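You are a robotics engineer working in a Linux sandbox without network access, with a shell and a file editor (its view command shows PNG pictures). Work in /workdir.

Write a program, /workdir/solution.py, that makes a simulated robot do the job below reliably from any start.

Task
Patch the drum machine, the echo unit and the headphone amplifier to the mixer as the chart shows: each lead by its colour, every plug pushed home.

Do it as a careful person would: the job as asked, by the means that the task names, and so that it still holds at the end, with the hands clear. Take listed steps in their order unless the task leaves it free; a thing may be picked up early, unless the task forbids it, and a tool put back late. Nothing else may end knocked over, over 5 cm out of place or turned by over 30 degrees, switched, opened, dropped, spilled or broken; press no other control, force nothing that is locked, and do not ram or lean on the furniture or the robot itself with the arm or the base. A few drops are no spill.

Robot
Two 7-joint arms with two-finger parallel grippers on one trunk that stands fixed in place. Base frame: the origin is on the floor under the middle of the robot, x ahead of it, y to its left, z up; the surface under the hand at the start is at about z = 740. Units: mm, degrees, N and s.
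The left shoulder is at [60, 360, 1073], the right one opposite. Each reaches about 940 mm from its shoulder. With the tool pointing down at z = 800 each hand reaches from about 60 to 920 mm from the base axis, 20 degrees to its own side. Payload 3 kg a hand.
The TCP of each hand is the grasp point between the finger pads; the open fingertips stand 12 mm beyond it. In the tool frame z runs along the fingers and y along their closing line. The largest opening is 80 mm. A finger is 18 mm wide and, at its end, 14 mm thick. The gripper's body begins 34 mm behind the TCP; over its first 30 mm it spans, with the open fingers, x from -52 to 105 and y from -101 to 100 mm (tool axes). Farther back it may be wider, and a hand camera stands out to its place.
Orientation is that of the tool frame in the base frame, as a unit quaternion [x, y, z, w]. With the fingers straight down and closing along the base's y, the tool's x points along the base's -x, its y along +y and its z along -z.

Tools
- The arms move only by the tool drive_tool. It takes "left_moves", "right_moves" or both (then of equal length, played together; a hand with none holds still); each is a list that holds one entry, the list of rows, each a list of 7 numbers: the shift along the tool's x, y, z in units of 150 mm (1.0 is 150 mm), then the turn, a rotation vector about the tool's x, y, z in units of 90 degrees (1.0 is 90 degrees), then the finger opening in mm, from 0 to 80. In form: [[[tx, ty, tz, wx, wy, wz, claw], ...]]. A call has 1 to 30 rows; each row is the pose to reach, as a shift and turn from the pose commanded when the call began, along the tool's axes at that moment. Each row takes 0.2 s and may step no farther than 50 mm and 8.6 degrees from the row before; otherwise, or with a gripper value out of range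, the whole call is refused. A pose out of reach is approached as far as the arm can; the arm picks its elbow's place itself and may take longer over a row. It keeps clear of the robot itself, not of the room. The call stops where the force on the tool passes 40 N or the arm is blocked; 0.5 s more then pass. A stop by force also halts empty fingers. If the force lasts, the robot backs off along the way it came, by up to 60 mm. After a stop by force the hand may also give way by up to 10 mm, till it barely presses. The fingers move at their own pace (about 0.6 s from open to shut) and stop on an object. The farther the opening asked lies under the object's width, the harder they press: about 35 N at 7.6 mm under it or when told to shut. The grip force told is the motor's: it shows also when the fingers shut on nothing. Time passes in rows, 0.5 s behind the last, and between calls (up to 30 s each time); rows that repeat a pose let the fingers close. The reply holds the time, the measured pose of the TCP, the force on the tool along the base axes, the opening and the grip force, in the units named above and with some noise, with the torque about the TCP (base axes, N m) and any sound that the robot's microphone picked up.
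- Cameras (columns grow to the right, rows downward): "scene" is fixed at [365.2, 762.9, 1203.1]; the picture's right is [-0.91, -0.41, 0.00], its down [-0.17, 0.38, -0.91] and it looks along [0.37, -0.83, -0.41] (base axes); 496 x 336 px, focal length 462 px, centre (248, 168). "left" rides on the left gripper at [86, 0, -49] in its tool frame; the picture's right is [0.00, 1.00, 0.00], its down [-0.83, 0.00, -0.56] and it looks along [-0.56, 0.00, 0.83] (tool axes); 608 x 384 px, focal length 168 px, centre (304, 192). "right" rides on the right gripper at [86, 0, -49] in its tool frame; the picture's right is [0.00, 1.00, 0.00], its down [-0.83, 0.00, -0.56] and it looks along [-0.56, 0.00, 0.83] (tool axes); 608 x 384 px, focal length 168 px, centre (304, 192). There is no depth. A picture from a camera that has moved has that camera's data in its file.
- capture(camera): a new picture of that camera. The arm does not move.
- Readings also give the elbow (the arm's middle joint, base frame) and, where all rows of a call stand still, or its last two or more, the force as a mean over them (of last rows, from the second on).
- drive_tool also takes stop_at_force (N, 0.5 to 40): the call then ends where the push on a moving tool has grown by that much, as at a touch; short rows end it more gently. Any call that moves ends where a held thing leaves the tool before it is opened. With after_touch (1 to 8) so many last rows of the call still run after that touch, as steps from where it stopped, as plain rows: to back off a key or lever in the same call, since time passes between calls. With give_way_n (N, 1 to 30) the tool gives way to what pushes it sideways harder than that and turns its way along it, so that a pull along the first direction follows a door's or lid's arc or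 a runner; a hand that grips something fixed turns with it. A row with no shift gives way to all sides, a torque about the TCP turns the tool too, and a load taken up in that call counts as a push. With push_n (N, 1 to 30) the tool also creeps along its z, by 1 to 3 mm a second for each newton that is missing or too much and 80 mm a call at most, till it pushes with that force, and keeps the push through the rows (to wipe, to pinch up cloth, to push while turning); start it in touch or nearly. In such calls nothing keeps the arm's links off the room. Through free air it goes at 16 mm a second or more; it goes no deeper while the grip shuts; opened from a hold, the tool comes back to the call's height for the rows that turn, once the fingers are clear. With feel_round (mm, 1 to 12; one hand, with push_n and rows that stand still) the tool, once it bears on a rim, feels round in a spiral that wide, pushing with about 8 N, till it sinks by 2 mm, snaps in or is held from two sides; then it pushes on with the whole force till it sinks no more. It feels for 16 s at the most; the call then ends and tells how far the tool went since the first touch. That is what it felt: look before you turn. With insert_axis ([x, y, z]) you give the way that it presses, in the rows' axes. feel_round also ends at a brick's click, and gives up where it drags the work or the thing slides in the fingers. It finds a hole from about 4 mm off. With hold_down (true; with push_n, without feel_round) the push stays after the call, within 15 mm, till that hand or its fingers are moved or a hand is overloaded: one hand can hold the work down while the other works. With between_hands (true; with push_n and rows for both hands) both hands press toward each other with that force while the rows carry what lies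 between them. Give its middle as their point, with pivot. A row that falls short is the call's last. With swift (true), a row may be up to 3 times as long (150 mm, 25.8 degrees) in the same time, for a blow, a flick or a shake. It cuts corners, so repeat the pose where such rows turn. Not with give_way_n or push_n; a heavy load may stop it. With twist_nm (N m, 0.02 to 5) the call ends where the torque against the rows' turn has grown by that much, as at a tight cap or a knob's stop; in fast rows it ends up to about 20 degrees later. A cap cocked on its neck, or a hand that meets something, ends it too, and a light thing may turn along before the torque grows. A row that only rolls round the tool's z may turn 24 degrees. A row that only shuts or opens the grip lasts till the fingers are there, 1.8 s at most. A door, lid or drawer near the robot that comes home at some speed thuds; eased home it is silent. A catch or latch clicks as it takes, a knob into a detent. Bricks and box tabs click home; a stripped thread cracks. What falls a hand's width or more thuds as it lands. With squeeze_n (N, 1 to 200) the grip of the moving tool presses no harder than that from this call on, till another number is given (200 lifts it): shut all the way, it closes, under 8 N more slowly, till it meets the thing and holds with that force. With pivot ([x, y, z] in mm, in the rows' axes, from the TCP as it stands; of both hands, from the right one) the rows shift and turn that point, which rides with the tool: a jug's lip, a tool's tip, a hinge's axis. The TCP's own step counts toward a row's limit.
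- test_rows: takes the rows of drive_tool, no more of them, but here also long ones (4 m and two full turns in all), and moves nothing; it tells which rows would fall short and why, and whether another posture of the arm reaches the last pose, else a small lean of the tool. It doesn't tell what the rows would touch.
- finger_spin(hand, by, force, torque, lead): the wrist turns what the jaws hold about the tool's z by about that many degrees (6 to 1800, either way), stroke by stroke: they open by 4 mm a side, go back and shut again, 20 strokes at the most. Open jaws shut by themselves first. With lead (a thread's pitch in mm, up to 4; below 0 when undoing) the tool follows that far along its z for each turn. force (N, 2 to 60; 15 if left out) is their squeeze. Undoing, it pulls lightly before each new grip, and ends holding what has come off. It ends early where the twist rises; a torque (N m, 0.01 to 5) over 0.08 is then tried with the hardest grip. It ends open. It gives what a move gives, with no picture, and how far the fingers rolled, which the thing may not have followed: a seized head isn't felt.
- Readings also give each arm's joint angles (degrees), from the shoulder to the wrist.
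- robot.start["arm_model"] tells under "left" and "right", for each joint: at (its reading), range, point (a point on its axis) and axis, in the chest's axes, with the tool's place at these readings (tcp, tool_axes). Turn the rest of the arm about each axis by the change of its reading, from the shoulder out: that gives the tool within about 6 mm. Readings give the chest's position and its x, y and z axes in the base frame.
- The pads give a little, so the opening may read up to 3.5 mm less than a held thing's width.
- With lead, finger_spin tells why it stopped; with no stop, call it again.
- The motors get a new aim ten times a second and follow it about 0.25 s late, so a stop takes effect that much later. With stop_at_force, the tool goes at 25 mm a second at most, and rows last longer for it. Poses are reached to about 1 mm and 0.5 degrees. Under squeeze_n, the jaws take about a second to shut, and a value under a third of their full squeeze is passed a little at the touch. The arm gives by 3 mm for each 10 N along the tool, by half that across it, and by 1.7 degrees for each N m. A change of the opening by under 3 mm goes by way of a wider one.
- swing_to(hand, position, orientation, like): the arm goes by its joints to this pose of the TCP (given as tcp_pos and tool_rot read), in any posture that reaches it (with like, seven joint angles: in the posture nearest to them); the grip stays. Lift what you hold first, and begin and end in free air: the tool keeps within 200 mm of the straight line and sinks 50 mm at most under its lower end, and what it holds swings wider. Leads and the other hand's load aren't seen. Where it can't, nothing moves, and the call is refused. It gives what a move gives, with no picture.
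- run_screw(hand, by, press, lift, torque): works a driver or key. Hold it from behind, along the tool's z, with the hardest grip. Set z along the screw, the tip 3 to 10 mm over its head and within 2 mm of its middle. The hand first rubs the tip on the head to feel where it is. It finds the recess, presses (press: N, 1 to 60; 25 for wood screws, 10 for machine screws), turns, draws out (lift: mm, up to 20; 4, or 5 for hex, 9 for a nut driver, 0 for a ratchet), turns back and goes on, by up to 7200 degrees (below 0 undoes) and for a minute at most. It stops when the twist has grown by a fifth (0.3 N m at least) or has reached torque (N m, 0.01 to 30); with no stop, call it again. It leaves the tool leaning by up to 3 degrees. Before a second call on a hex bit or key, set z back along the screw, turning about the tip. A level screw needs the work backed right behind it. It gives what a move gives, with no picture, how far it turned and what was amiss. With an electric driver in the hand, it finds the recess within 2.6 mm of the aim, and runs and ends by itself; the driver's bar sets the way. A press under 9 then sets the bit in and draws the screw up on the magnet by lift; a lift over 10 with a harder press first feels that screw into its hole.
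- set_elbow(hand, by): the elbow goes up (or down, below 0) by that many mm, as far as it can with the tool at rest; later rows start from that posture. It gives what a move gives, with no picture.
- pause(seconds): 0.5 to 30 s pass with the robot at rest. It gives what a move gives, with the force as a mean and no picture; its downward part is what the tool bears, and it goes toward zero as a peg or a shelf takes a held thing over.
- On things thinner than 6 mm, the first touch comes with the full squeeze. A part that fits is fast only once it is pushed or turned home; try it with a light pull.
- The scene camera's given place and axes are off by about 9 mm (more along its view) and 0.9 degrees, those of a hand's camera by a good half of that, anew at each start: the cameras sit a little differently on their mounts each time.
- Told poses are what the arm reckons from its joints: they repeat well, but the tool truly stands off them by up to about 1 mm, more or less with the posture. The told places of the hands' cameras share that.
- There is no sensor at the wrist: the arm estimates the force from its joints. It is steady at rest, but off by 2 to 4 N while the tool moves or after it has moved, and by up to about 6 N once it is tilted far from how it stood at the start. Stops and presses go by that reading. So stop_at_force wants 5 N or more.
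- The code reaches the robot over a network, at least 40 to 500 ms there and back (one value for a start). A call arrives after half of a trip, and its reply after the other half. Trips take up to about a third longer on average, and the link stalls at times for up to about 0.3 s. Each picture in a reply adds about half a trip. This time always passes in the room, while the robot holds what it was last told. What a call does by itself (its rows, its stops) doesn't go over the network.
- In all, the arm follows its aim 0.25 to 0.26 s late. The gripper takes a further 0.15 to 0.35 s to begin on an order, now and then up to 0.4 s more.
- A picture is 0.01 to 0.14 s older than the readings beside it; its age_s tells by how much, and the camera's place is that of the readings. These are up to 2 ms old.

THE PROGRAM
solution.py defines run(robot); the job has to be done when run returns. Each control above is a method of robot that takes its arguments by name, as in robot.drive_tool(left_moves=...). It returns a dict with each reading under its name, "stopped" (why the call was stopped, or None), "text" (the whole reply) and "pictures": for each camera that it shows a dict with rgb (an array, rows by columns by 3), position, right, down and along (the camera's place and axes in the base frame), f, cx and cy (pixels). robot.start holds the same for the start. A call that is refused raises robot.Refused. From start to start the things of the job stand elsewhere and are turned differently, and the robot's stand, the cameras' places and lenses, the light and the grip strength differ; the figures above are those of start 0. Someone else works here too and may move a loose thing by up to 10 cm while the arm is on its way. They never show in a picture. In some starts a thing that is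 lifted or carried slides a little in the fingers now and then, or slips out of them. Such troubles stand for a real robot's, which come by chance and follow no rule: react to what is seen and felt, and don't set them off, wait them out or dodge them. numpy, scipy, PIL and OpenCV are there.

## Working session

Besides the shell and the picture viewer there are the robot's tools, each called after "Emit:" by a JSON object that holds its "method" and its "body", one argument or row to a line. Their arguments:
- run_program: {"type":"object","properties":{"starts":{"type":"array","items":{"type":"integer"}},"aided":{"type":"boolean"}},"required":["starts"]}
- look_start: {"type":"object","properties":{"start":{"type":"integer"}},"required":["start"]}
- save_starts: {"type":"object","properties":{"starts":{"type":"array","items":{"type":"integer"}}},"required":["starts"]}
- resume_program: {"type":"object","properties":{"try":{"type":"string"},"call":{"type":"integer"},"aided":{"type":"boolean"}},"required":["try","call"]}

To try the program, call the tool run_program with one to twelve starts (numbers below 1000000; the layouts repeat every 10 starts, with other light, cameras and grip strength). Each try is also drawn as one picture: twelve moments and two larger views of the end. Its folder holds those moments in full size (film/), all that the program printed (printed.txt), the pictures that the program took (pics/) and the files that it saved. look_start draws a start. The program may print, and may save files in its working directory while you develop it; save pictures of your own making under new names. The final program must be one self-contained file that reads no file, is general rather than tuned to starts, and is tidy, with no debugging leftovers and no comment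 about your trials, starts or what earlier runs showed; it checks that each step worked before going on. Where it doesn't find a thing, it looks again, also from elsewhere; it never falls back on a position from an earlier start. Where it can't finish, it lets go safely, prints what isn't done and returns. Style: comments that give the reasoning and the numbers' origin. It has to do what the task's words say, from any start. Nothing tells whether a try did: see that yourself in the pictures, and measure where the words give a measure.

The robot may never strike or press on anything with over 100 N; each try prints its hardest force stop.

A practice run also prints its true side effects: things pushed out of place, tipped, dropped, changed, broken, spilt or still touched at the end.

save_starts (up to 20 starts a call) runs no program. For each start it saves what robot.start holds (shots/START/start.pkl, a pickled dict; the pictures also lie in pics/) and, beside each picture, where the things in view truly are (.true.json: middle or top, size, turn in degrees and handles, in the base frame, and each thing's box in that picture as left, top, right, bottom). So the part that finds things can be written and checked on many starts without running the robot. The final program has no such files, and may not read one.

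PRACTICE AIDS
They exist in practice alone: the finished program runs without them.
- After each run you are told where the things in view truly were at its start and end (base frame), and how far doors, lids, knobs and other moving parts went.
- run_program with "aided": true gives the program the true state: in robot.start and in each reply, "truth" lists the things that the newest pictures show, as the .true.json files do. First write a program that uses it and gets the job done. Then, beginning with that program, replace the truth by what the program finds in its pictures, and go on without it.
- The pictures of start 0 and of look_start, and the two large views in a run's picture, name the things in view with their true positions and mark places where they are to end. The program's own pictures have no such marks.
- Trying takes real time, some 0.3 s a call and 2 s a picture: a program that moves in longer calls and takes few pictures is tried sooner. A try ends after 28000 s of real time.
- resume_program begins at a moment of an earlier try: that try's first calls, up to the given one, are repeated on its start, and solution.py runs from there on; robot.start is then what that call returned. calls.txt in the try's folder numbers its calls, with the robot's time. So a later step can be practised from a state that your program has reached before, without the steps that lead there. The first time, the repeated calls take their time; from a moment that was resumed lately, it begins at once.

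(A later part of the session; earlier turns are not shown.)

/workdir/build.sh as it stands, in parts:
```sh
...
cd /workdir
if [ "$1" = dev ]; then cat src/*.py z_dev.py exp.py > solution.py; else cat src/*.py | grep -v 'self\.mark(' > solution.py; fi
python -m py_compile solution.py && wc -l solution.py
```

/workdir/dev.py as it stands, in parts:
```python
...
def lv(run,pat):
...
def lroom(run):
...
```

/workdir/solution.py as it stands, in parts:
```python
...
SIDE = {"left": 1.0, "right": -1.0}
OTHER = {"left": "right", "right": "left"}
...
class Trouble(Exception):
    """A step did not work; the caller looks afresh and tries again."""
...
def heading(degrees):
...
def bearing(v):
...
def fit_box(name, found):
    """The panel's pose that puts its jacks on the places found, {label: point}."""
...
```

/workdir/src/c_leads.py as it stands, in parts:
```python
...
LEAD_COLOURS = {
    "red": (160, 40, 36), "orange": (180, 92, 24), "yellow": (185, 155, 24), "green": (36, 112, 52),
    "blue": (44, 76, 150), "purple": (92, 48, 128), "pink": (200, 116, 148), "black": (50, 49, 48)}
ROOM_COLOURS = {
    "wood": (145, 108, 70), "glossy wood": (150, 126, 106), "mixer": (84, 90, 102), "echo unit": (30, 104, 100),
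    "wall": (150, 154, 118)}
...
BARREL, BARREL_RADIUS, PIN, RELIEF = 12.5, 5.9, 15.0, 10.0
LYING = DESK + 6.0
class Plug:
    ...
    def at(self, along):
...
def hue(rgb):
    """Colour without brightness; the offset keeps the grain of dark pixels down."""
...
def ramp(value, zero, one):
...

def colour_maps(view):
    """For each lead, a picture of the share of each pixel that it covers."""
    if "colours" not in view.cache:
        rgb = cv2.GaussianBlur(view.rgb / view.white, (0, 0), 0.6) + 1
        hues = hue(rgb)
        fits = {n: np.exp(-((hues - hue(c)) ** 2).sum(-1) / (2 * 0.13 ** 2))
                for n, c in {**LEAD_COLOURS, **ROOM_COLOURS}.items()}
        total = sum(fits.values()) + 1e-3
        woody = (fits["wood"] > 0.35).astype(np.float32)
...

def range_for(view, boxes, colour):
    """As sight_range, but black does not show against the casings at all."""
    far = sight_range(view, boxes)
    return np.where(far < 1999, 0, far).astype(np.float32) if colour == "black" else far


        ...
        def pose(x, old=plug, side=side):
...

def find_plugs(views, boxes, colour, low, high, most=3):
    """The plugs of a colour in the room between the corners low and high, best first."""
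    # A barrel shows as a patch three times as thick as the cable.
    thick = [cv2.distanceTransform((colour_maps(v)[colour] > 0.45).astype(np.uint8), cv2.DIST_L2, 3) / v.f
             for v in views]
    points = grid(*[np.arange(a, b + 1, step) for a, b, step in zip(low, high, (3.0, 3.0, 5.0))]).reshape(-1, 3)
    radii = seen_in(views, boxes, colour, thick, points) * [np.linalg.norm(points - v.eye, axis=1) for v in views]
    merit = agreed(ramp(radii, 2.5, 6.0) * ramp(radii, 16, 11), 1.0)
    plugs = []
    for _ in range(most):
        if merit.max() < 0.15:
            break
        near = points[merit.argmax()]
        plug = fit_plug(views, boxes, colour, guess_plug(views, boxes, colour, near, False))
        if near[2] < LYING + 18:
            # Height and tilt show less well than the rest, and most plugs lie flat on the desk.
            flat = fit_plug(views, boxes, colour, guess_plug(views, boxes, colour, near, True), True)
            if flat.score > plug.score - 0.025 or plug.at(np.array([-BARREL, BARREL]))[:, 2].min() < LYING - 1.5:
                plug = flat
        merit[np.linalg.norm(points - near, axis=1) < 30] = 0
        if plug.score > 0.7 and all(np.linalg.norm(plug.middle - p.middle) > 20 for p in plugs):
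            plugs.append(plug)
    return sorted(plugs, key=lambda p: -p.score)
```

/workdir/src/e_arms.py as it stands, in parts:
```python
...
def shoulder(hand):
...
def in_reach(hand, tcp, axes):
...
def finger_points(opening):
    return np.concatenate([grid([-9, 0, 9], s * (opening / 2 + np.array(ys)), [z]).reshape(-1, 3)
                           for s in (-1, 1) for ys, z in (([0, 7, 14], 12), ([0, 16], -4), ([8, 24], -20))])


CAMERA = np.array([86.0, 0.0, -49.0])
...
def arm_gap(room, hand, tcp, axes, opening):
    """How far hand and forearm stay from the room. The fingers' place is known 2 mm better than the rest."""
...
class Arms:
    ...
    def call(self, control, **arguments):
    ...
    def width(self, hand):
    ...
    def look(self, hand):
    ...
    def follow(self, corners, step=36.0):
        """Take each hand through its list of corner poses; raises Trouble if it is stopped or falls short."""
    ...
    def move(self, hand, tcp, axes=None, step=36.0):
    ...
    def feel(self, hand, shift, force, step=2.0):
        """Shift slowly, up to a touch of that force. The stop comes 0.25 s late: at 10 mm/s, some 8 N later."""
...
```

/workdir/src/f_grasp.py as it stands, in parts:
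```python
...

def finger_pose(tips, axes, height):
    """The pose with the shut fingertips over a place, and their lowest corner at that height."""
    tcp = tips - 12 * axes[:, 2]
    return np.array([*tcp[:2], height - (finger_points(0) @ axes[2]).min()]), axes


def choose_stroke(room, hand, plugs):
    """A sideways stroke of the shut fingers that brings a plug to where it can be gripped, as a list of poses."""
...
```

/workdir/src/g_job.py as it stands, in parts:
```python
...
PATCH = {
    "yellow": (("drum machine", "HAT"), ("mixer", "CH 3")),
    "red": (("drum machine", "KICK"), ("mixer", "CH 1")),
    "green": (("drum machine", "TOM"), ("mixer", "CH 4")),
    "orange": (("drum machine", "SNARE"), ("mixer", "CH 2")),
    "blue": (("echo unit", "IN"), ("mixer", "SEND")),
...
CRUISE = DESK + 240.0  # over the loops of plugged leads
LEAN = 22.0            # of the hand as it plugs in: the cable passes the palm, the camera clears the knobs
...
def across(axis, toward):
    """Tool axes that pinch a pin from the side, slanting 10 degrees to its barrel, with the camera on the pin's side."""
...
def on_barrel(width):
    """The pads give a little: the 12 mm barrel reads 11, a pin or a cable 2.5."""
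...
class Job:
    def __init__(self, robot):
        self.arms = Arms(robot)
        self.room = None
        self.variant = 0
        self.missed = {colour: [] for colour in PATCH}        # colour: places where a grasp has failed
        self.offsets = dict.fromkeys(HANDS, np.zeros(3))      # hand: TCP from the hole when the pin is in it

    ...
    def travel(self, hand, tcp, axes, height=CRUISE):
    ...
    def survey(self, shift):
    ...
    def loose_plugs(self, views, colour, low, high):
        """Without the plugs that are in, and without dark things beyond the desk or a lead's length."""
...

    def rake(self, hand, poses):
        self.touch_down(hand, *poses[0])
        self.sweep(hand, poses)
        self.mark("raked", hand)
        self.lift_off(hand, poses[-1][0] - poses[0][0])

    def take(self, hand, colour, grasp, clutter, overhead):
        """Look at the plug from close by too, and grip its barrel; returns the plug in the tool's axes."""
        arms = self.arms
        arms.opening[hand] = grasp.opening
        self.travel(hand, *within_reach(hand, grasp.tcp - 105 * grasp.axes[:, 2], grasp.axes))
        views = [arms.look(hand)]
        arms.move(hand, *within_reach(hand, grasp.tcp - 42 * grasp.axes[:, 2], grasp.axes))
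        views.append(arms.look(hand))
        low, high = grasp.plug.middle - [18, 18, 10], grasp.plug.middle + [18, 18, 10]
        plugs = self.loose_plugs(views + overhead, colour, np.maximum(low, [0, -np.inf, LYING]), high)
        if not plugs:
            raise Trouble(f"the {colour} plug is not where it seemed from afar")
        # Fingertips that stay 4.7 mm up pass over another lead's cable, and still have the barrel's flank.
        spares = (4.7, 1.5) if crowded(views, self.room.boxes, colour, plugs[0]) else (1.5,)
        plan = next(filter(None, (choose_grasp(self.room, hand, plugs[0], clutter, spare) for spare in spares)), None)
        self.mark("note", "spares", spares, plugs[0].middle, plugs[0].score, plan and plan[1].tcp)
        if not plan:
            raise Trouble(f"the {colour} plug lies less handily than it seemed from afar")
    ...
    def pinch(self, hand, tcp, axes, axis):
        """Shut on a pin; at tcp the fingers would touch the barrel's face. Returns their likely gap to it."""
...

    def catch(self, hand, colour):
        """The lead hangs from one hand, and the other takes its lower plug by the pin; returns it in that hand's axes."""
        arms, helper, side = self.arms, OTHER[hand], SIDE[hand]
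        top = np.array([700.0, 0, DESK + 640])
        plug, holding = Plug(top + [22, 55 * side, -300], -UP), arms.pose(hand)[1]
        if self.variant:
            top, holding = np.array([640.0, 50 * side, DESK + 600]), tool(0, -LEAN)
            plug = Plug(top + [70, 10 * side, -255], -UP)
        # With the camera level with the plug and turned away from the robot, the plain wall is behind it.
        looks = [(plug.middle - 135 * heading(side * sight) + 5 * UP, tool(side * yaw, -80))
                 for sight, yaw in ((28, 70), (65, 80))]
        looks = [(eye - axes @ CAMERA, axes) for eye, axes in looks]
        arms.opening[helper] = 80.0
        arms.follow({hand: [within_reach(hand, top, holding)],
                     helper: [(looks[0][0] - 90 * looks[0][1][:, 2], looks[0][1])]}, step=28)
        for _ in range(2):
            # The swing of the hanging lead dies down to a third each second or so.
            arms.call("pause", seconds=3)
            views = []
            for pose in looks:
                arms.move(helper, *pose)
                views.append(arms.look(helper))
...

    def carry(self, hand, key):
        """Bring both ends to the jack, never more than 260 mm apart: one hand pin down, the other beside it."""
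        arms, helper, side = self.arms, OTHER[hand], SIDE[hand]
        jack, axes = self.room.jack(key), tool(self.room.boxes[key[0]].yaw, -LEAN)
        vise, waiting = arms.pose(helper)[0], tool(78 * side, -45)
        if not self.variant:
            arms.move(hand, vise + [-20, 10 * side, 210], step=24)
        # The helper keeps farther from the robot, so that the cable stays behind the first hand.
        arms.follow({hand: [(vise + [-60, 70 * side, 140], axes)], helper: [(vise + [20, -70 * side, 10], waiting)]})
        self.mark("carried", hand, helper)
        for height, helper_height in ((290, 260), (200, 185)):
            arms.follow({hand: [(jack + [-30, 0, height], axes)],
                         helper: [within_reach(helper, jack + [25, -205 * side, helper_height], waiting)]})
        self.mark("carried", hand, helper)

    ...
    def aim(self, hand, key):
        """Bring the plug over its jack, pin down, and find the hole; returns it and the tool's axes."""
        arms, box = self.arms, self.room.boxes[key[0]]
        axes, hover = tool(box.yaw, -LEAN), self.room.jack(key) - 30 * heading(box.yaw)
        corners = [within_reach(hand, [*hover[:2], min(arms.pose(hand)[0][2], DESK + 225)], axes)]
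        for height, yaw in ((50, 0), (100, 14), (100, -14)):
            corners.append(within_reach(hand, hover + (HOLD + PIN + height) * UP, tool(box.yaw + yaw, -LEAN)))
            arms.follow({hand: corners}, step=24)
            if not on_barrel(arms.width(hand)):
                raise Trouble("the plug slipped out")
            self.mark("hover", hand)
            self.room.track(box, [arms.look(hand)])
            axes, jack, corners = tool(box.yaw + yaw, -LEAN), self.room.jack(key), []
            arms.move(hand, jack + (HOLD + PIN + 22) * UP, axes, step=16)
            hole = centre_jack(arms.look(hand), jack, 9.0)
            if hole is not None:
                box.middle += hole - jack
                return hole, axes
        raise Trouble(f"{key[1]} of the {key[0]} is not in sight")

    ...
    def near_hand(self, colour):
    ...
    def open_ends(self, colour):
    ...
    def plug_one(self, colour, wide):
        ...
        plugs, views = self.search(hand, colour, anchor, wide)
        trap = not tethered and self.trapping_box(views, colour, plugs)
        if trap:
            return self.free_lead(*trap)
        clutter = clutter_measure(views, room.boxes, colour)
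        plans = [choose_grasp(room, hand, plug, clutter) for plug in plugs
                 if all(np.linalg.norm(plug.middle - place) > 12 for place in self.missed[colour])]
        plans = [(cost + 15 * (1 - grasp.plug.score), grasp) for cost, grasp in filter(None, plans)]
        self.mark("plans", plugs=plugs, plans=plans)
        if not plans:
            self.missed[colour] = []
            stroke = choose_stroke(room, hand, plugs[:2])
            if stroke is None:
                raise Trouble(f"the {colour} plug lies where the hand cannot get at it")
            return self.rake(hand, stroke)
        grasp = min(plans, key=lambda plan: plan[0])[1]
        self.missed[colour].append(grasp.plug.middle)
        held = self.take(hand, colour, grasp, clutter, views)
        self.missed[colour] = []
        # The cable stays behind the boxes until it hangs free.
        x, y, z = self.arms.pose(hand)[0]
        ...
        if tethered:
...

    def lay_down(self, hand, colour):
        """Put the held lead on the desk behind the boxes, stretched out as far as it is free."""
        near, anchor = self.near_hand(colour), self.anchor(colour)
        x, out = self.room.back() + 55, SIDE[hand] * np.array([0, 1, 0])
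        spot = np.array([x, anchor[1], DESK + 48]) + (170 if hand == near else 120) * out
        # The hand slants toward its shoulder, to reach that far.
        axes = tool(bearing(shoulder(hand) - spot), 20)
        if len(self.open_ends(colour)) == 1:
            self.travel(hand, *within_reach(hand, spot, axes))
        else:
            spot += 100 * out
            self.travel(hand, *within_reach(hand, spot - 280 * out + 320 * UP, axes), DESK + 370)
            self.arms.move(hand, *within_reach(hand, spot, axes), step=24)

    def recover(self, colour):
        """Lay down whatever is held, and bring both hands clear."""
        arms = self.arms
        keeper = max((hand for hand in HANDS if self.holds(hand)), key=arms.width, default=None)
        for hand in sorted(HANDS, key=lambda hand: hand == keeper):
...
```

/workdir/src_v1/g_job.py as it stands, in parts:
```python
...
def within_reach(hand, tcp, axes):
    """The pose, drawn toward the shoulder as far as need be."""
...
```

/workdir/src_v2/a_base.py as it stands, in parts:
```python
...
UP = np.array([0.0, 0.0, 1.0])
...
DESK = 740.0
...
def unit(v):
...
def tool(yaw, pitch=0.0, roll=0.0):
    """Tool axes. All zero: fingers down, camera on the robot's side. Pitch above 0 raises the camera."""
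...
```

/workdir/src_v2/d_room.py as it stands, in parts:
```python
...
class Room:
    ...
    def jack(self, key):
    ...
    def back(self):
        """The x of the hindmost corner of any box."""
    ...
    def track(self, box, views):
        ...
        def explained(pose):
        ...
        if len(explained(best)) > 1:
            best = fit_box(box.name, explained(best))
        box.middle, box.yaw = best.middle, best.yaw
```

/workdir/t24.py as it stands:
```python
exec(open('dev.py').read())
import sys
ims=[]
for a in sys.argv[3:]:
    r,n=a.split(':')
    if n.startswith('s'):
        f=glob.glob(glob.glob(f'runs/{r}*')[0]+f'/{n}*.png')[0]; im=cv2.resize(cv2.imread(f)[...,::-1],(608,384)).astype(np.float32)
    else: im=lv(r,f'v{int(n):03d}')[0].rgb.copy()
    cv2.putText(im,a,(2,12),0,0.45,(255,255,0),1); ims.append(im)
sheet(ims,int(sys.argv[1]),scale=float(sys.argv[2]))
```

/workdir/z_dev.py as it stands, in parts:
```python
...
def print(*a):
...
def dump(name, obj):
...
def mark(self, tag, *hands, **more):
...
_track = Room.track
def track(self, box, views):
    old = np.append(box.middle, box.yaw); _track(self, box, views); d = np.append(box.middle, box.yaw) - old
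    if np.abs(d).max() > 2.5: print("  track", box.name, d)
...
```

```bash
cd /workdir; for s in 11 16; do grep -v swing runs/023_start$s/log.txt | cut -c1-150; ls runs/023_start$s/ | grep -E '^s0|catch|scan' | tr '\n' ' ' | sed 's/.pkl//g;s/.png//g'; done
```

```text
variant 0
== yellow HAT wide=False t=28 c=25 v=16
  plugs [759.7 334.7 746. ] b101 z0.00 s0.97; [822.6   7.9 746. ] b-79 z0.00 s0.96; plans 0.5 [759.7 334.7 753.5] [  0.  -0.   0. 101.]; 4.0 [821.2   
  note spares (1.5,) [760.1 334.4 746. ] 0.9373976855190256 [760.1 334.4 753.5]
  plugs [ 725.1   62.2 1082.5] b56 z-1.00 s0.78; plans t=106 c=71
  aim left ('drum machine', 'HAT')
  push [-0.5  0.   5.6] [-1.1, 1.7, 1.6] stop  t=132 c=92
  push [-2.4 -0.4 -0.3] [-0.6, 2.2, 1.9] stop SNAP t=140 c=93
  push [-1.9 -0.5 -0.5] [-0.9, 2.2, 1.9] stop  t=141 c=94
  aim left ('mixer', 'CH 3')
  push [-0.4  0.3  5.9] [2.4, 1.3, 0.1] stop  t=175 c=118
  push [-1.7  0.7  0.8] [0.9, 0.7, 2.3] stop SNAP t=186 c=119
  push [-1.4  0.5  0.7] [1.9, 0.8, 1.9] stop  t=187 c=120
== green TOM wide=False t=198 c=126 v=28
  plugs [878.4 316.6 746. ] b87 z0.00 s0.97; [861.9 -15.9 746. ] b-92 z0.00 s0.73; plans 4.8 [876.5 313.7 758.1] [  27.  -14.    0. -110.]; t=207 c=13
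  note spares (1.5,) [878.6 316.7 746. ] 0.9783056454014502 [876.7 313.8 758.1]
  plugs [ 686.7   59.5 1081.2] b139 z-1.00 s0.88; plans t=273 c=169
  aim left ('drum machine', 'TOM')
  push [-1.3  0.5  5.4] [0.9, 2.5, 1.0] stop  t=299 c=189
  push [-4.6  0.2 -0.2] [-0.3, 0.6, -0.4] stop SNAP t=310 c=190
  push [-3.9 -0.3 -0.3] [0.5, 0.5, 0.0] stop  t=312 c=191
  aim left ('mixer', 'CH 4')
  push [-2.9 -1.2 14.2] [0.4, 2.3, 1.1] stop  t=344 c=216
  push [-1.5  0.6  0.2] [1.9, 0.7, 1.0] stop SNAP t=350 c=217
  push [-0.7  0.5 -0.1] [2.7, 2.0, 0.7] stop  t=352 c=218
== blue IN wide=False t=362 c=224 v=40
  plugs [ 764.3 -533.1  746. ] b-88 z0.00 s0.95; [ 749.1 -198.7  746. ] b92 z0.00 s0.95; plans 0.9 [ 764.3 -533.1  753.5] [  0.  -0.   0. -88.]; 2.9 [
  note spares (1.5,) [ 764.  -533.4  746. ] 0.961219616784625 [ 764.  -533.4  753.5]
  plugs [ 727.2  -64.4 1082.4] b147 z-1.00 s0.86; plans t=439 c=268
  aim right ('echo unit', 'IN')
  push [0.4 0.5 4.1] [0.4, -3.0, 0.7] stop  t=470 c=289
  push [ 0.3  0.2 -0.9] [0.1, -2.9, 0.7] stop SNAP t=472 c=290
  aim right ('mixer', 'SEND')
  push [0.6 0.4 4.6] [-0.5, -3.9, 1.1] stop  t=510 c=317
  push [ 0.7  0.7 -0.6] [-0.3, -3.3, 1.9] stop SNAP t=512 c=318
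== black RIGHT wide=False t=521 c=324 v=52
  plugs [ 881.2 -452.9  746. ] b-86 z0.00 s0.85; [ 846.9 -126.3  752.3] b83 z-0.24 s0.83; plans 5.6 [ 879.7 -451.3  757.7] [-17. -11.   0. -69.]; 5.6 
  note spares (1.5,) [ 881.5 -453.9  746. ] 0.882901451691142 [ 880.  -450.9  758. ]
  plugs [ 690.   -65.9 1080.9] b-153 z-1.00 s0.83; plans t=599 c=366
  aim right ('headphone amp', 'RIGHT')
  push [0.4 0.7 4.1] [1.3, -3.1, 0.4] stop  t=626 c=384
  push [ 0.4  0.6 -0.4] [0.2, -4.5, 1.2] stop SNAP t=628 c=385
  aim right ('mixer', 'RIGHT')
  push [0.4 0.3 4.9] [0.1, -3.5, 0.8] stop  t=664 c=412
  push [ 0.6  0.4 -0.5] [-2.6, -2.7, 1.4] stop SNAP t=666 c=413
done
s024_caught s026_left s028_left s036_caught s038_left s040_left s048_caught s050_left s052_left s060_caught s062_left s064_left v017_l_scan v018_l_scan v019_l_scan v020_l_scan v023_r_catch v024_r_catch v029_l_scan v030_l_scan v031_l_scan v032_l_scan v035_r_catch v036_r_catch v041_r_scan v042_r_scan v043_r_scan v044_r_scan v047_l_catch v048_l_catch v053_r_scan v054_r_scan v055_r_scan v056_r_scan v059_l_catch v060_l_catch v065_l_scan v066_r_scan variant 1
== yellow HAT wide=False t=36 c=25 v=16
  plugs [807.7 354.3 746. ] b90 z0.00 s0.89; [944.9 -93.1 759.8] b69 z-0.33 s0.72; plans 1.7 [807.7 354.3 753.5] [ 0. -0.  0. 90.]; t=45 c=33
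  note spares (1.5,) [808.  354.5 746. ] 0.8889445714636571 [808.  354.5 753.5]
  plugs plans t=122 c=67
  plugs plans t=131 c=72
the hanging yellow plug is not in sight
  [v027_l_trouble t=131 c=72 w=11.2 F=[4.0, -0.5, 0.6] M=[-0.01, 0.46, -0.03] q3=18.9] (array([ 3.9, -0.4,  9.3]), -89.0, 4)
  [v028_r_trouble t=131 c=72 w=79.9 F=[0.4, -2.2, -1.0] M=[0.2, -0.19, 0.14] q3=17.5]
  lay_down left yellow
== green TOM wide=False t=164 c=86 v=28
  plugs [872.7 -16.4 746. ] b-90 z0.00 s0.97; [874.4 315.3 746. ] b90 z0.00 s0.95; plans 4.1 [873.  313.5 757.7] [ 18. -10.   0.  73.]; t=173 c=94
  note spares (1.5,) [874.6 315.6 746. ] 0.9317796449619528 [873.2 313.8 757.7]
  plugs [ 684.9   59.2 1093.5] b90 z-1.00 s0.81; plans t=254 c=137
  aim left ('drum machine', 'TOM')
  push [1.1 0.3 6.4] [2.9, -0.7, 0.3] stop  t=276 c=151
  push [-1.8  0.5  4.8] [2.8, -0.7, -1.5] stop  t=283 c=152
  push [-1.5  0.7  1.9] [2.9, -0.8, 2.0] stop SNAP t=285 c=153
  aim left ('mixer', 'CH 4')
  push [-0.4  0.2 16.1] [1.2, 0.2, 0.9] stop  t=322 c=177
  push [2.3 0.4 2.3] [3.4, -1.8, 2.5] stop SNAP t=327 c=178
  push [2.3 0.4 2.3] [2.9, -1.5, 1.4] stop  t=329 c=179
== blue IN wide=False t=341 c=185 v=40
  plugs [ 768.8 -166.2  746. ] b89 z0.00 s0.95; [ 776.3 -499.7  746. ] b-87 z0.00 s0.94; plans 5.4 [ 769.4 -166.2  755.2] [ 0.  4. -0. 89.]; 7.0 [ 776
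  note spares (4.7, 1.5) [ 768.8 -165.8  746. ] 0.9599275582061123 [ 770.  -168.8  759.6]
the fingers came down on something beside the blue plug
  [v047_l_trouble t=369 c=200 w=20.1 F=[0.3, 0.0, -1.2] M=[0.03, 0.03, 0.02] q3=-0.9]
  [v048_r_trouble t=369 c=200 w=34.3 F=[0.3, 1.3, 0.1] M=[-0.08, 0.03, 0.2] q3=3.8] (array([-1.6,  0.4, 23.1]), 26.0, 90)
== black RIGHT wide=False t=380 c=208 v=48
  plugs [ 763.8 -601.2  746. ] b-93 z0.00 s0.94; [ 795.  -270.4  746. ] b83 z0.00 s0.88; plans 0.9 [ 763.8 -601.2  753.5] [  0.  -0.   0. -93.]; 5.8 [
  note spares (1.5,) [ 764.  -601.4  746. ] 0.9560442783039796 [ 764.  -601.4  753.5]
  plugs [ 683.8  -60.1 1089.9] b148 z-1.00 s0.88; plans t=460 c=248
  aim right ('headphone amp', 'RIGHT')
  push [ 1.4 -0.3  8.1] [2.7, -0.2, -0.2] stop  t=485 c=266
  push [-0.5  1.4  5.5] [1.3, 1.9, -1.5] stop  t=495 c=267
  push [-0.3  0.8  2. ] [-0.9, -0.2, -0.2] stop SNAP t=497 c=268
  aim right ('mixer', 'RIGHT')
  push [0.5 0.  3.1] [0.7, -1.7, -0.8] stop  t=533 c=290
  push [ 0.5  0.  -1. ] [0.0, -1.1, 0.9] stop SNAP t=536 c=291
done
s028_trouble s036_caught s038_left s040_left s048_trouble s056_caught s058_left s060_left v017_l_scan v018_l_scan v019_l_scan v020_l_scan v023_r_catch v024_r_catch v025_r_catch v026_r_catch v029_l_scan v030_l_scan v031_l_scan v032_l_scan v035_r_catch v036_r_catch v041_r_scan v042_r_scan v043_r_scan v044_r_scan v049_r_scan v050_r_scan v051_r_scan v052_r_scan v055_l_catch v056_l_catch v061_l_scan v062_r_scan 
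```

```bash
cd /workdir && python t24.py 3 0.8 023_start11:s028 023_start11:s040 023_start11:s064 023_start11:65 023_start11:66 023_start11:59 023_start16:s060 023_start16:61 023_start16:62 023_start16:23 023_start16:24 023_start16:46
```

```text
(no output)
```

View /workdir/v/a.png

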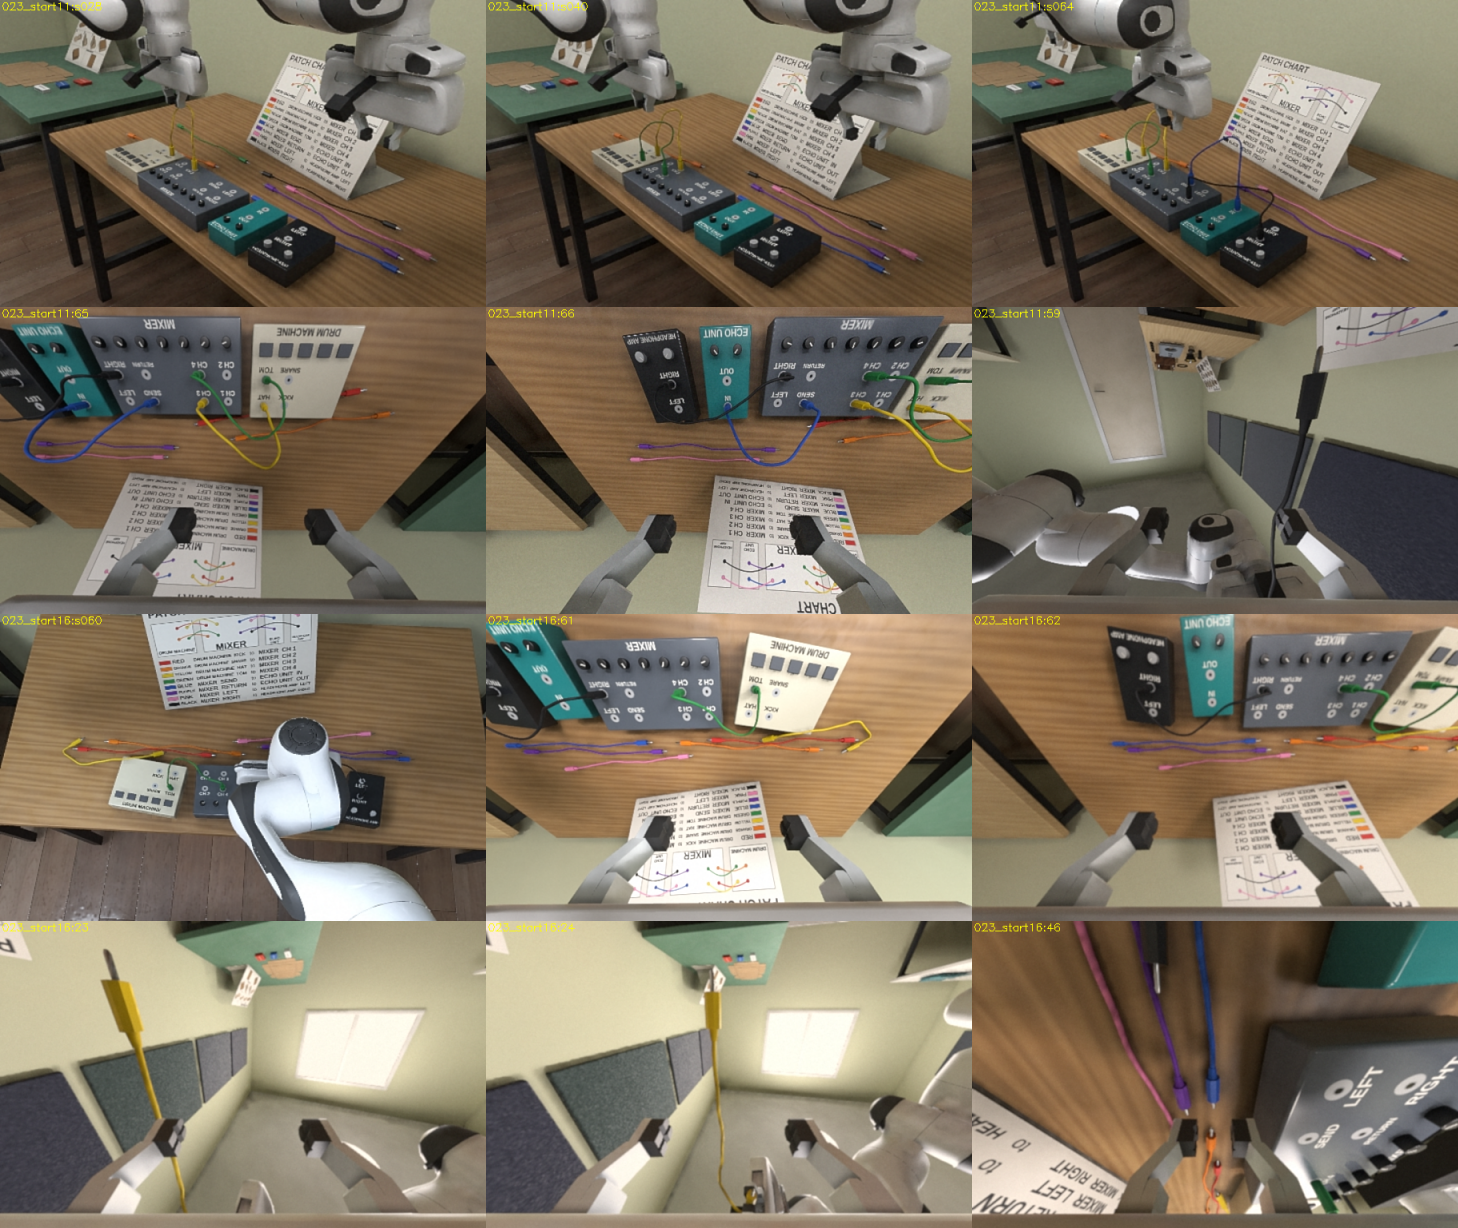

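```bash
cd /workdir; python t33.py 023_start16:23:yellow:685,59,1091 023_start16:24:yellow:685,59,1091 023_start11:23:yellow:725,62,1082 023_start11:24:yellow:725,62,1082 023_start11:59:black:690,-66,1081 023_start11:60:black:690,-66,1081 023_start16:36:green:685,59,1093 >/dev/null
```

```text
(no output)
```

View /workdir/v/a.png

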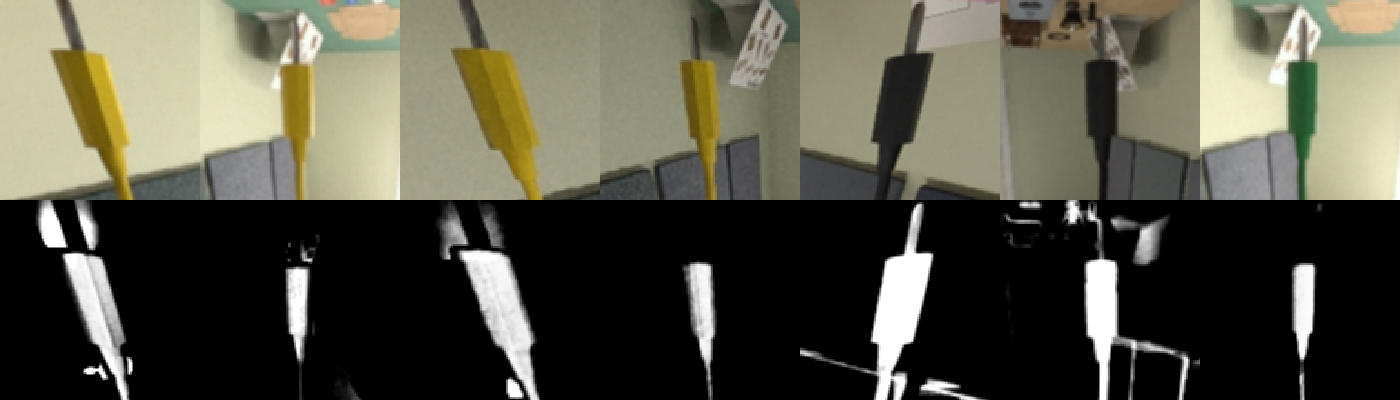

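```bash
cd /workdir && python - <<'E'
s=open('/workdir/src/c_leads.py').read()
def rep(a,b,cnt=1):
    global s
    assert s.count(a)>=1,a
    s=s.replace(a,b,cnt)
a=s.index("def colour_maps(view):"); b=s.index("def range_for(")
s=s[:a]+'''def on_wood(rgb, fits):
    """For each lead, the share of each pixel that it covers on the desk; and where there is desk."""
    woody = (fits["wood"] > 0.35).astype(np.float32)
    wood = np.array(ROOM_COLOURS["wood"], np.float32)
    if woody.sum() > 2000:
        wood = unit(np.median(rgb[woody > 0], 0)) * np.linalg.norm(wood)
    # Light and exposure vary, so brightness is judged against the wood close by.
    woody = np.maximum(woody, fits["glossy wood"] > 0.7)
    wood_near = cv2.blur(woody, (35, 35))
    relative = rgb * (wood_near[..., None] + 1e-3) / (cv2.blur(rgb * woody[..., None], (35, 35)) + 1e-3 * wood)
    red, blue = relative[..., 0], relative[..., 2]
    blends = {}
    for name, colour in LEAD_COLOURS.items():
        # A pixel is a blend of lead and wood, each in unknown shade, and lies in their plane.
        parts = rgb @ np.linalg.pinv(np.array([colour, wood])).astype(np.float32)
        share = parts[..., 0] / np.maximum(parts.sum(-1), 1e-3)
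        astray = rgb @ unit(np.cross(colour, wood)) / (np.linalg.norm(rgb, axis=-1) + 30)
        blend = ramp(share, 0.08, 0.9) * ramp(share, 1.9, 1.5)
        # Some blends share a hue: purple with pink, blue with black, orange with shaded wood. Brightness differs.
        if name == "black":
            blend = ramp(red, 0.88, 0.45) * ramp(share, -0.25, 0.35) * ramp(blue, 1.7, 1.4)
        elif name in ("orange", "yellow"):
            blend *= np.maximum(ramp(red, 0.8, 1.0), ramp(share, 0.6, 0.9))
        elif name == "pink":
            blend *= ramp(red, 0.8, 0.95)
        elif name != "red":
            blend *= ramp(red, 1.05, 0.9) * (ramp(blue, 0.95, 1.2) if name == "blue" else 1)
        blend *= ramp(np.abs(astray) - 0.05 * np.clip(share, 0, 1), 0.04, 0.01)
        if name not in ("black", "orange"):
            # A facet that mirrors a lamp pales, but keeps its place on the colour wheel. Orange has
            # the wood's place, and yellow is so near it that it has to outshine the wood in all channels.
            own = unit(colour - np.mean(colour))
            chroma, off = rgb @ own, np.abs(rgb @ unit(np.cross(own, [1, 1, 1])))
            shine, slack = (relative.min(-1), 2) if name == "yellow" else (relative.max(-1), 6)
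            gloss = ramp(shine, 1.05, 1.22) * ramp(chroma, 8, 16) * ramp(off - 0.1 * chroma, slack + 4, slack)
            blend = np.maximum(blend, np.minimum(gloss, cv2.erode(np.maximum(blend, gloss), None)))
        blends[name] = blend
    return blends, wood_near > 0.2


def colour_maps(view):
    """For each lead, a picture of the share of each pixel that it covers."""
    if "colours" not in view.cache:
        rgb = cv2.GaussianBlur(view.rgb / view.white, (0, 0), 0.6) + 1
        hues = hue(rgb)
        fits = {n: np.exp(-((hues - hue(c)) ** 2).sum(-1) / (2 * 0.13 ** 2))
                for n, c in {**LEAD_COLOURS, **ROOM_COLOURS}.items()}
        total = sum(fits.values()) + 1e-3
        maps = {name: fits[name] / total * (name != "black") for name in LEAD_COLOURS}
        if view.axes[2, 2] > 0:
            # Looking up, the wall is behind the plug. Black has a third of its brightness, a pin over half.
            wall = cv2.morphologyEx(rgb[..., 1], cv2.MORPH_CLOSE, np.ones((35, 35)))
            maps["black"] = ramp(rgb[..., 1] / wall, 0.68, 0.42)
        else:
            blends, desk = on_wood(rgb, fits)
            maps = {name: np.where(desk, blends[name], maps[name]) for name in maps}
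        view.cache["colours"] = {name: image.astype(np.float32) for name, image in maps.items()}
    return view.cache["colours"]


'''+s[b:]
open('/workdir/src/c_leads.py','w').write(s)
s=open('/workdir/src/g_job.py').read()
rep('''        if self.variant:
            top, holding = np.array([640.0, 50 * side, DESK + 600]), tool(0, -LEAN)
            plug = Plug(top + [70, 10 * side, -255], -UP)
''','')
rep('''        plug, holding = Plug(top + [22, 55 * side, -300], -UP), arms.pose(hand)[1]
''','''        plug = Plug(top + [5, 60 * side, -298], -UP)
''')
rep("within_reach(hand, top, holding)","within_reach(hand, top, arms.pose(hand)[1])")
rep('''        self.variant = 0
''','')
rep('''        if not self.variant:
    ''','')
rep("((28, 70), (65, 80))","((20, 65), (56, 78))")
open('/workdir/src/g_job.py','w').write(s)
E
python - <<'E'
exec(open('/workdir/dev.py').read())
for r,n,c in (('023_start16',23,'yellow'),('023_start16',35,'green'),('023_start16',55,'black'),('023_start11',23,'yellow'),('023_start11',35,'green'),('023_start11',47,'blue'),('023_start11',59,'black')):
    V=lv(r,f'v{n:03d}')+lv(r,f'v{n+1:03d}'); m=np.array([705,60*(1 if V[0].hand=='right' else -1),1082]); t=time.time()
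    print(r,c,[(p.middle,p.axis,round(p.score,2)) for p in find_plugs(V,lroom(r).boxes,c,m-55,m+55)],'%.1f'%(time.time()-t))
E
cat > t35.py <<'E'
exec(open('dev.py').read())
out={}
for s in range(10):
    V,B=survey(s); P={}
    for c in LEAD_COLOURS:
        side=1 if PATCH[c][0][0]=='drum machine' else -1
        P[c]=[p for p in find_plugs(V,B,c,(620,-100 if side>0 else -680,LYING),(940,520 if side>0 else 100,LYING+10),most=4)][:2]
    out[s]={c:[(p.middle,p.axis) for p in P[c]] for c in P}
    line=[]
    for c in PATCH:
        side=1 if PATCH[c][0][0]=='drum machine' else -1
        if not P[c]: line.append(c[:3]+' -'); continue
        p=max(P[c],key=lambda p:side*p.middle[1]); n=np.cross(UP,p.axis)
        near=[((q.middle-p.middle)@p.axis,(q.middle-p.middle)@n) for d in P if d!=c for q in P[d]]
        near=[f'[{a:.0f},{b:.0f}]' for a,b in near if abs(a)<45 and abs(b)<34]
        line.append(f'{c[:3]} {p.middle[0]:.0f},{p.middle[1]:.0f}'+''.join(near))
    print(s,' | '.join(line))
pickle.dump(out,open('plugs.pkl','wb'))
E
python t35.py
```

```text
023_start16 yellow [(array([ 687.89,   60.36, 1091.92]), array([-0.02,  0.02, -1.  ]), np.float64(0.76))] 0.9
023_start16 green [(array([ 684.28,   59.19, 1093.51]), array([-0.04,  0.06, -1.  ]), np.float64(0.76))] 0.8
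023_start16 black [(array([ 683.92,  -60.22, 1089.97]), array([-0.03,  0.02, -1.  ]), np.float64(0.91))] 0.6
023_start11 yellow [(array([ 725.18,   62.34, 1082.52]), array([ 0.  ,  0.01, -1.  ]), np.float64(0.85))] 0.8
023_start11 green [(array([ 686.74,   59.5 , 1081.21]), array([-0.06,  0.05, -1.  ]), np.float64(0.88))] 0.8
023_start11 blue [(array([ 727.85,  -64.74, 1082.19]), array([ 0.,  0., -1.]), np.float64(0.93))] 0.8
023_start11 black [(array([ 690.2 ,  -66.08, 1080.84]), array([-0.06, -0.04, -1.  ]), np.float64(0.82))] 0.7
0 yel 926,247 | red 669,276 | gre 869,292 | ora 802,337 | blu 783,-512 | pur 735,-530 | pin 818,-495[20,-33] | bla 874,-455
1 yel 758,335 | red 673,255 | gre 875,319 | ora 720,345 | blu 764,-531 | pur 800,-509 | pin 841,-548 | bla 715,-435
2 yel 824,391 | red 732,343 | gre 878,374 | ora 771,362 | blu 746,-405 | pur 770,-474 | pin 837,-496 | bla 707,-394[35,-14]
3 yel 822,411 | red 704,438 | gre 908,412 | ora 779,394 | blu 746,-426 | pur 771,-350 | pin 812,-360 | bla 872,-388
4 yel 841,387 | red 755,400 | gre 930,358 | ora 796,405 | blu 761,-416 | pur 784,-354 | pin 709,-489 | bla 886,-410
5 yel 823,287 | red 740,280 | gre 913,204 | ora 779,229 | blu 726,-541 | pur 792,-434 | pin 811,-559 | bla 876,-229
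6 yel 807,354 | red 765,333 | gre 872,316 | ora 791,254 | blu 778,-499[-6,21] | pur 798,-492[7,-20] | pin 853,-424 | bla 766,-600
7 yel 846,236 | red 725,219 | gre 770,304 | ora 809,233 | blu 721,-586 | pur 774,-568 | pin 813,-559 | bla 911,-529
8 yel 786,357 | red 717,314 | gre 855,269 | ora 804,277 | blu 728,-507 | pur 783,-547 | pin 824,-518 | bla 887,-493
9 yel 837,262 | red 733,303 | gre 881,201 | ora 794,220 | blu 741,-551 | pur 777,-603 | pin 824,-522 | bla 877,-531
```

```bash
cd /workdir && python - <<'E'
def rep(a,b,cnt=1):
    global s
    assert s.count(a)>=1,a
    s=s.replace(a,b,cnt)
s=open('src/c_leads.py').read()
rep("def find_plugs(views, boxes, colour, low, high, most=3):","def find_plugs(views, boxes, colour, low, high, most=3, least=0.7):")
rep("if plug.score > 0.7 and","if plug.score > least and")
open('src/c_leads.py','w').write(s)

s=open('src/e_arms.py').read()
rep("(([0, 7, 14], 12), ([0, 16], -4), ([8, 24], -20))])","(([0, 7, 14], 12), ([0, 16], -4), ([8, 24], -20), ([30], -31))])")
open('src/e_arms.py','w').write(s)

s=open('src/f_grasp.py').read()
rep('''def finger_pose(tips''','''def run_up(room, hand, grasp, others):
    """Where the fingers can come down without landing on another plug: at the grasp, or else beyond the pin."""
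    tips = finger_points(grasp.opening)
    tips = tips[tips[:, 2] > 0] @ grasp.axes.T
    spots = np.array([plug.at(np.arange(-18, 26, 4)) for plug in others]).reshape(-1, 1, 3)
    for way in range(0, 101, 10):
        tcp = grasp.tcp + way * heading(bearing(grasp.plug.axis))
        if (np.all(np.linalg.norm((tcp + tips - spots)[..., :2], axis=-1) > BARREL_RADIUS + 2)
                and in_reach(hand, tcp, grasp.axes) and arm_gap(room, hand, tcp, grasp.axes, grasp.opening) > 4):
            return tcp
    return grasp.tcp


def finger_pose(tips''')
open('src/f_grasp.py','w').write(s)

s=open('src/d_room.py').read()
rep('''    def track(self, box, views):
        """A box is loose: put it where its open jacks show now. It stays unless another pose explains more of them."""''',
'''    def arched(self, point):
        """Whether a patched lead may hang over this place: the cables lean back by up to 160 mm."""
        ends = {}
        for key, colour in self.plugged.items():
            ends.setdefault(colour, []).append(self.jack(key)[1])
        return point[0] > self.back() - 50 and any(min(ys) - 25 < point[1] < max(ys) + 25 for ys in ends.values() if len(ys) > 1)

    def track(self, box, views, lost=False):
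        """A box is loose: put it where its open jacks show now. It stays unless another pose explains more of them.
        A knob or a letter can pass for one jack, so one alone moves the box far only if it is lost."""''')
rep('''            best = fit_box(box.name, explained(best))
        box.middle, box.yaw = best.middle, best.yaw''','''            best = fit_box(box.name, explained(best))
        elif np.linalg.norm(best.middle - box.middle) > 15 and not lost:
            return
        box.middle, box.yaw = best.middle, best.yaw''')
open('src/d_room.py','w').write(s)

s=open('z_dev.py').read()
rep('''def track(self, box, views):
    old = np.append(box.middle, box.yaw); _track(self, box, views);''','''def track(self, box, views, lost=False):
    old = np.append(box.middle, box.yaw); _track(self, box, views, lost);''')
open('z_dev.py','w').write(s)

s=open('src/g_job.py').read()
rep('''        arms.opening[hand] = grasp.opening
        arms.move(hand, *within_reach(hand, grasp.tcp - 42 * grasp.axes[:, 2], grasp.axes))
        arms.move(hand, grasp.tcp - 14 * grasp.axes[:, 2], grasp.axes, step=12)
        arms.feel(hand, grasp.tcp - arms.pose(hand)[0], 12)
        if np.linalg.norm(arms.pose(hand)[0] - grasp.tcp) > 5:
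            raise Trouble(f"the fingers came down on something beside the {colour} plug")
''','''        others = [plug for other in PATCH if other != colour and self.open_ends(other) for plug in
                  self.loose_plugs(views + overhead, other, plugs[0].middle - [70, 110, 0], plugs[0].middle + [70, 110, 5])]
        start = run_up(self.room, hand, grasp, others)
        self.mark("note", "run up", np.linalg.norm(start - grasp.tcp), *[o.middle - plugs[0].middle for o in others])
        arms.opening[hand] = grasp.opening
        arms.move(hand, *within_reach(hand, start - 42 * grasp.axes[:, 2], grasp.axes))
        arms.move(hand, start - 14 * grasp.axes[:, 2], grasp.axes, step=12)
        # Sliding in from beyond the pin, a finger shoves a plug that lies too close out of the way.
        for goal in (start, grasp.tcp) if np.any(start != grasp.tcp) else (start,):
            arms.feel(hand, goal - arms.pose(hand)[0], 12)
            if np.linalg.norm(arms.pose(hand)[0] - goal) > 5:
                raise Trouble(f"the fingers met something beside the {colour} plug")
''')
a=s.index("    def catch(self"); b=s.index("    def carry(self")
s=s[:a]+'''    def find_hanging(self, hand, colour, near):
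        """With the camera level with the plug and looking away from the robot, the plain wall is behind it."""
        arms, side, views = self.arms, -SIDE[hand], []
        arms.opening[hand] = 80.0
        for sight, yaw in ((20, 65), (56, 78)):
            axes = tool(side * yaw, -80)
            tcp = near - 135 * heading(side * sight) + 5 * UP - axes @ CAMERA
            arms.move(hand, tcp, axes)
            if not views:
                # The swing of the hanging lead dies down to a third each second or so.
                arms.call("pause", seconds=3)
            views.append(arms.look(hand))
        plugs = find_plugs(views, self.room.boxes, colour, near - 55, near + 55, least=0.5)
        self.mark("plans", plugs=plugs, plans=[])
        if not plugs:
            raise Trouble(f"the hanging {colour} plug is not in sight")
        return plugs[0]

    def catch(self, hand, colour):
        """The lead hangs from one hand, and the other takes its lower plug by the pin; returns it in that hand's axes."""
        arms, helper, side = self.arms, OTHER[hand], SIDE[hand]
        waiting = (np.array([590.0, -90 * side, DESK + 400]), tool(65 * side, -80))
        arms.follow({hand: [within_reach(hand, [700, 0, DESK + 640], arms.pose(hand)[1])], helper: [waiting]}, step=28)
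        for attempt in range(3):
            if not on_barrel(arms.width(hand)):
                raise Trouble("the plug slipped out")
            try:
                # The cable bends down over 60 mm.
                plug = self.find_hanging(helper, colour, arms.pose(hand)[0] + [5, 60 * side, -298])
                axes = across(plug.axis, heading(90 * side))
                # The pin lies 3 mm beyond the TCP, and a finger's flank 10 mm from its middle line at that slant.
                tcp = plug.at(BARREL + 10) - 3 * axes[:, 2]
                arms.opening[helper] = 36.0
                arms.follow({helper: [(tcp - 90 * axes[:, 2], axes), (tcp - 30 * axes[:, 2], axes)]})
                self.pinch(helper, tcp, axes, plug.axis)
                self.mark("caught", helper)
                tcp, axes = arms.pose(helper)
                return Plug((plug.middle - tcp) @ axes * [1, 0, 1], plug.axis @ axes * [1, 0, 1])
            except Trouble as trouble:
                print(f"{colour} lead: {trouble}")
                tcp, axes = arms.pose(helper)
                arms.follow({helper: [(tcp - 70 * axes[:, 2], axes), waiting],
                             hand: [within_reach(hand, [680, 20 * side * attempt, DESK + 655], arms.pose(hand)[1])]}, step=20)
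        raise Trouble(f"the lower {colour} plug was not caught")

'''+s[b:]
rep("self.room.track(box, [arms.look(hand)])","self.room.track(box, [arms.look(hand)], lost=yaw != 0)")
rep('''        self.mark("plans", plugs=plugs, plans=plans)
        if not plans:
            self.missed[colour] = []
            stroke = choose_stroke(room, hand, plugs[:2])
            if stroke is None:
                raise Trouble(f"the {colour} plug lies where the hand cannot get at it")
            return self.rake(hand, stroke)
        grasp = min(plans, key=lambda plan: plan[0])[1]
''','''        self.mark("plans", plugs=plugs, plans=plans)
        # Under a patched lead the hand may hook it and drag its box along, so that is the last resort.
        in_the_open = [plan for plan in plans if not room.arched(plan[1].tcp)]
        if not in_the_open:
            stroke = choose_stroke(room, hand, [plug for plug in plugs[:2] if not room.arched(plug.middle)])
            if not stroke and not plans:
                stroke = choose_stroke(room, hand, plugs[:2])
            if stroke or not plans:
                self.missed[colour] = []
                return self.rake(hand, stroke)
        grasp = min(in_the_open or plans, key=lambda plan: plan[0])[1]
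''')
rep('''    def rake(self, hand, poses):
''','''    def rake(self, hand, poses):
        if not poses:
            raise Trouble("the plug lies where the hand cannot get at it")
''')
a=s.index("    def lay_down(self"); b=s.index("    def recover(self")
s=s[:a]+'''    def lay_down(self, hand, colour):
        """Put the held lead on the desk behind the boxes, stretched out as far as it is free."""
        outer, inner = map(self.room.jack, PATCH[colour])
        x, out, free = self.room.back() + 55, SIDE[hand] * np.array([0, 1, 0]), len(self.open_ends(colour)) == 2
        if hand != self.near_hand(colour):
            # The helper reaches no farther than the mixer, and stays over its plugs.
            spot, axes = np.array([x, inner[1], DESK + 120]) + 40 * out, tool(-78 * SIDE[hand], -45)
            return self.travel(hand, *within_reach(hand, spot, axes), DESK + 570 if free else CRUISE)
        spot = np.array([x, outer[1], DESK + 48]) + (310 if free else 170) * out
        # The hand slants toward its shoulder, to reach that far.
        axes = tool(bearing(shoulder(hand) - spot), 20)
        if free:
            self.travel(hand, *within_reach(hand, spot - 270 * out + 300 * UP, axes), DESK + 570)
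            self.arms.move(hand, *within_reach(hand, spot, axes), step=24)
        else:
            self.travel(hand, *within_reach(hand, spot, axes))

'''+s[b:]
open('src/g_job.py','w').write(s)
E
cat > tr.py <<'E'
import sys,re,glob,os
# condensed log: one line per plug_one
for d in sorted(glob.glob(f'runs/{sys.argv[1]}*')):
    out=[];cur=None
    for l in open(d+'/log.txt'):
        l=l.rstrip()
        if l.startswith('=='):
            m=re.match(r'== (\w+) (.*) wide=(\w)\w+ t=(\d+) c=(\d+) v=(\d+)',l); cur=[f'{m[1][:3]} c{m[5]} v{m[6]}','']; out.append(cur)
        elif cur is None:
            if not l.startswith(' '): out.append(['pre',l[:80]])
        elif l.startswith('  aim'): cur[1]+='|'
        elif l.startswith('  push'): cur[1]+='S' if 'SNAP' in l else 'p'
        elif l.startswith(('  rake','  free_lead','  lay_down')): cur[1]+=' '+l.split()[0]+' '
        elif l.startswith('  track'): cur[1]+=' '+re.sub(' +',' ',l)[:45]+' '
        elif l.startswith('  note run up') and float(l.split()[3])>1: cur[1]+=' plough%.0f '%float(l.split()[3])
        elif l.startswith('  !'): cur[1]+=l.strip()[:25]
        elif not l.startswith(' '): cur[1]+=' <'+l.split(': ',1)[-1][:70]+'>'
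    ok=lambda c: re.fullmatch(r'(\|p{0,2}Sp?){2}( <All eight leads are patched.>)?',c[1])
    print(d[5:], 'clean:',sum(bool(ok(c)) for c in out), 'DONE' if out and 'All eight' in out[-1][1] else 'NOT DONE')
    for b in [' '.join(c) for c in out if not ok(c)][:int(sys.argv[2]) if len(sys.argv)>2 else 99]: print('   ',b[:220])
E
: > exp.py; ./build.sh dev; python -m pyflakes solution.py 2>/dev/null | head; cp -r src src_v3
```

```text
1658 solution.py
```

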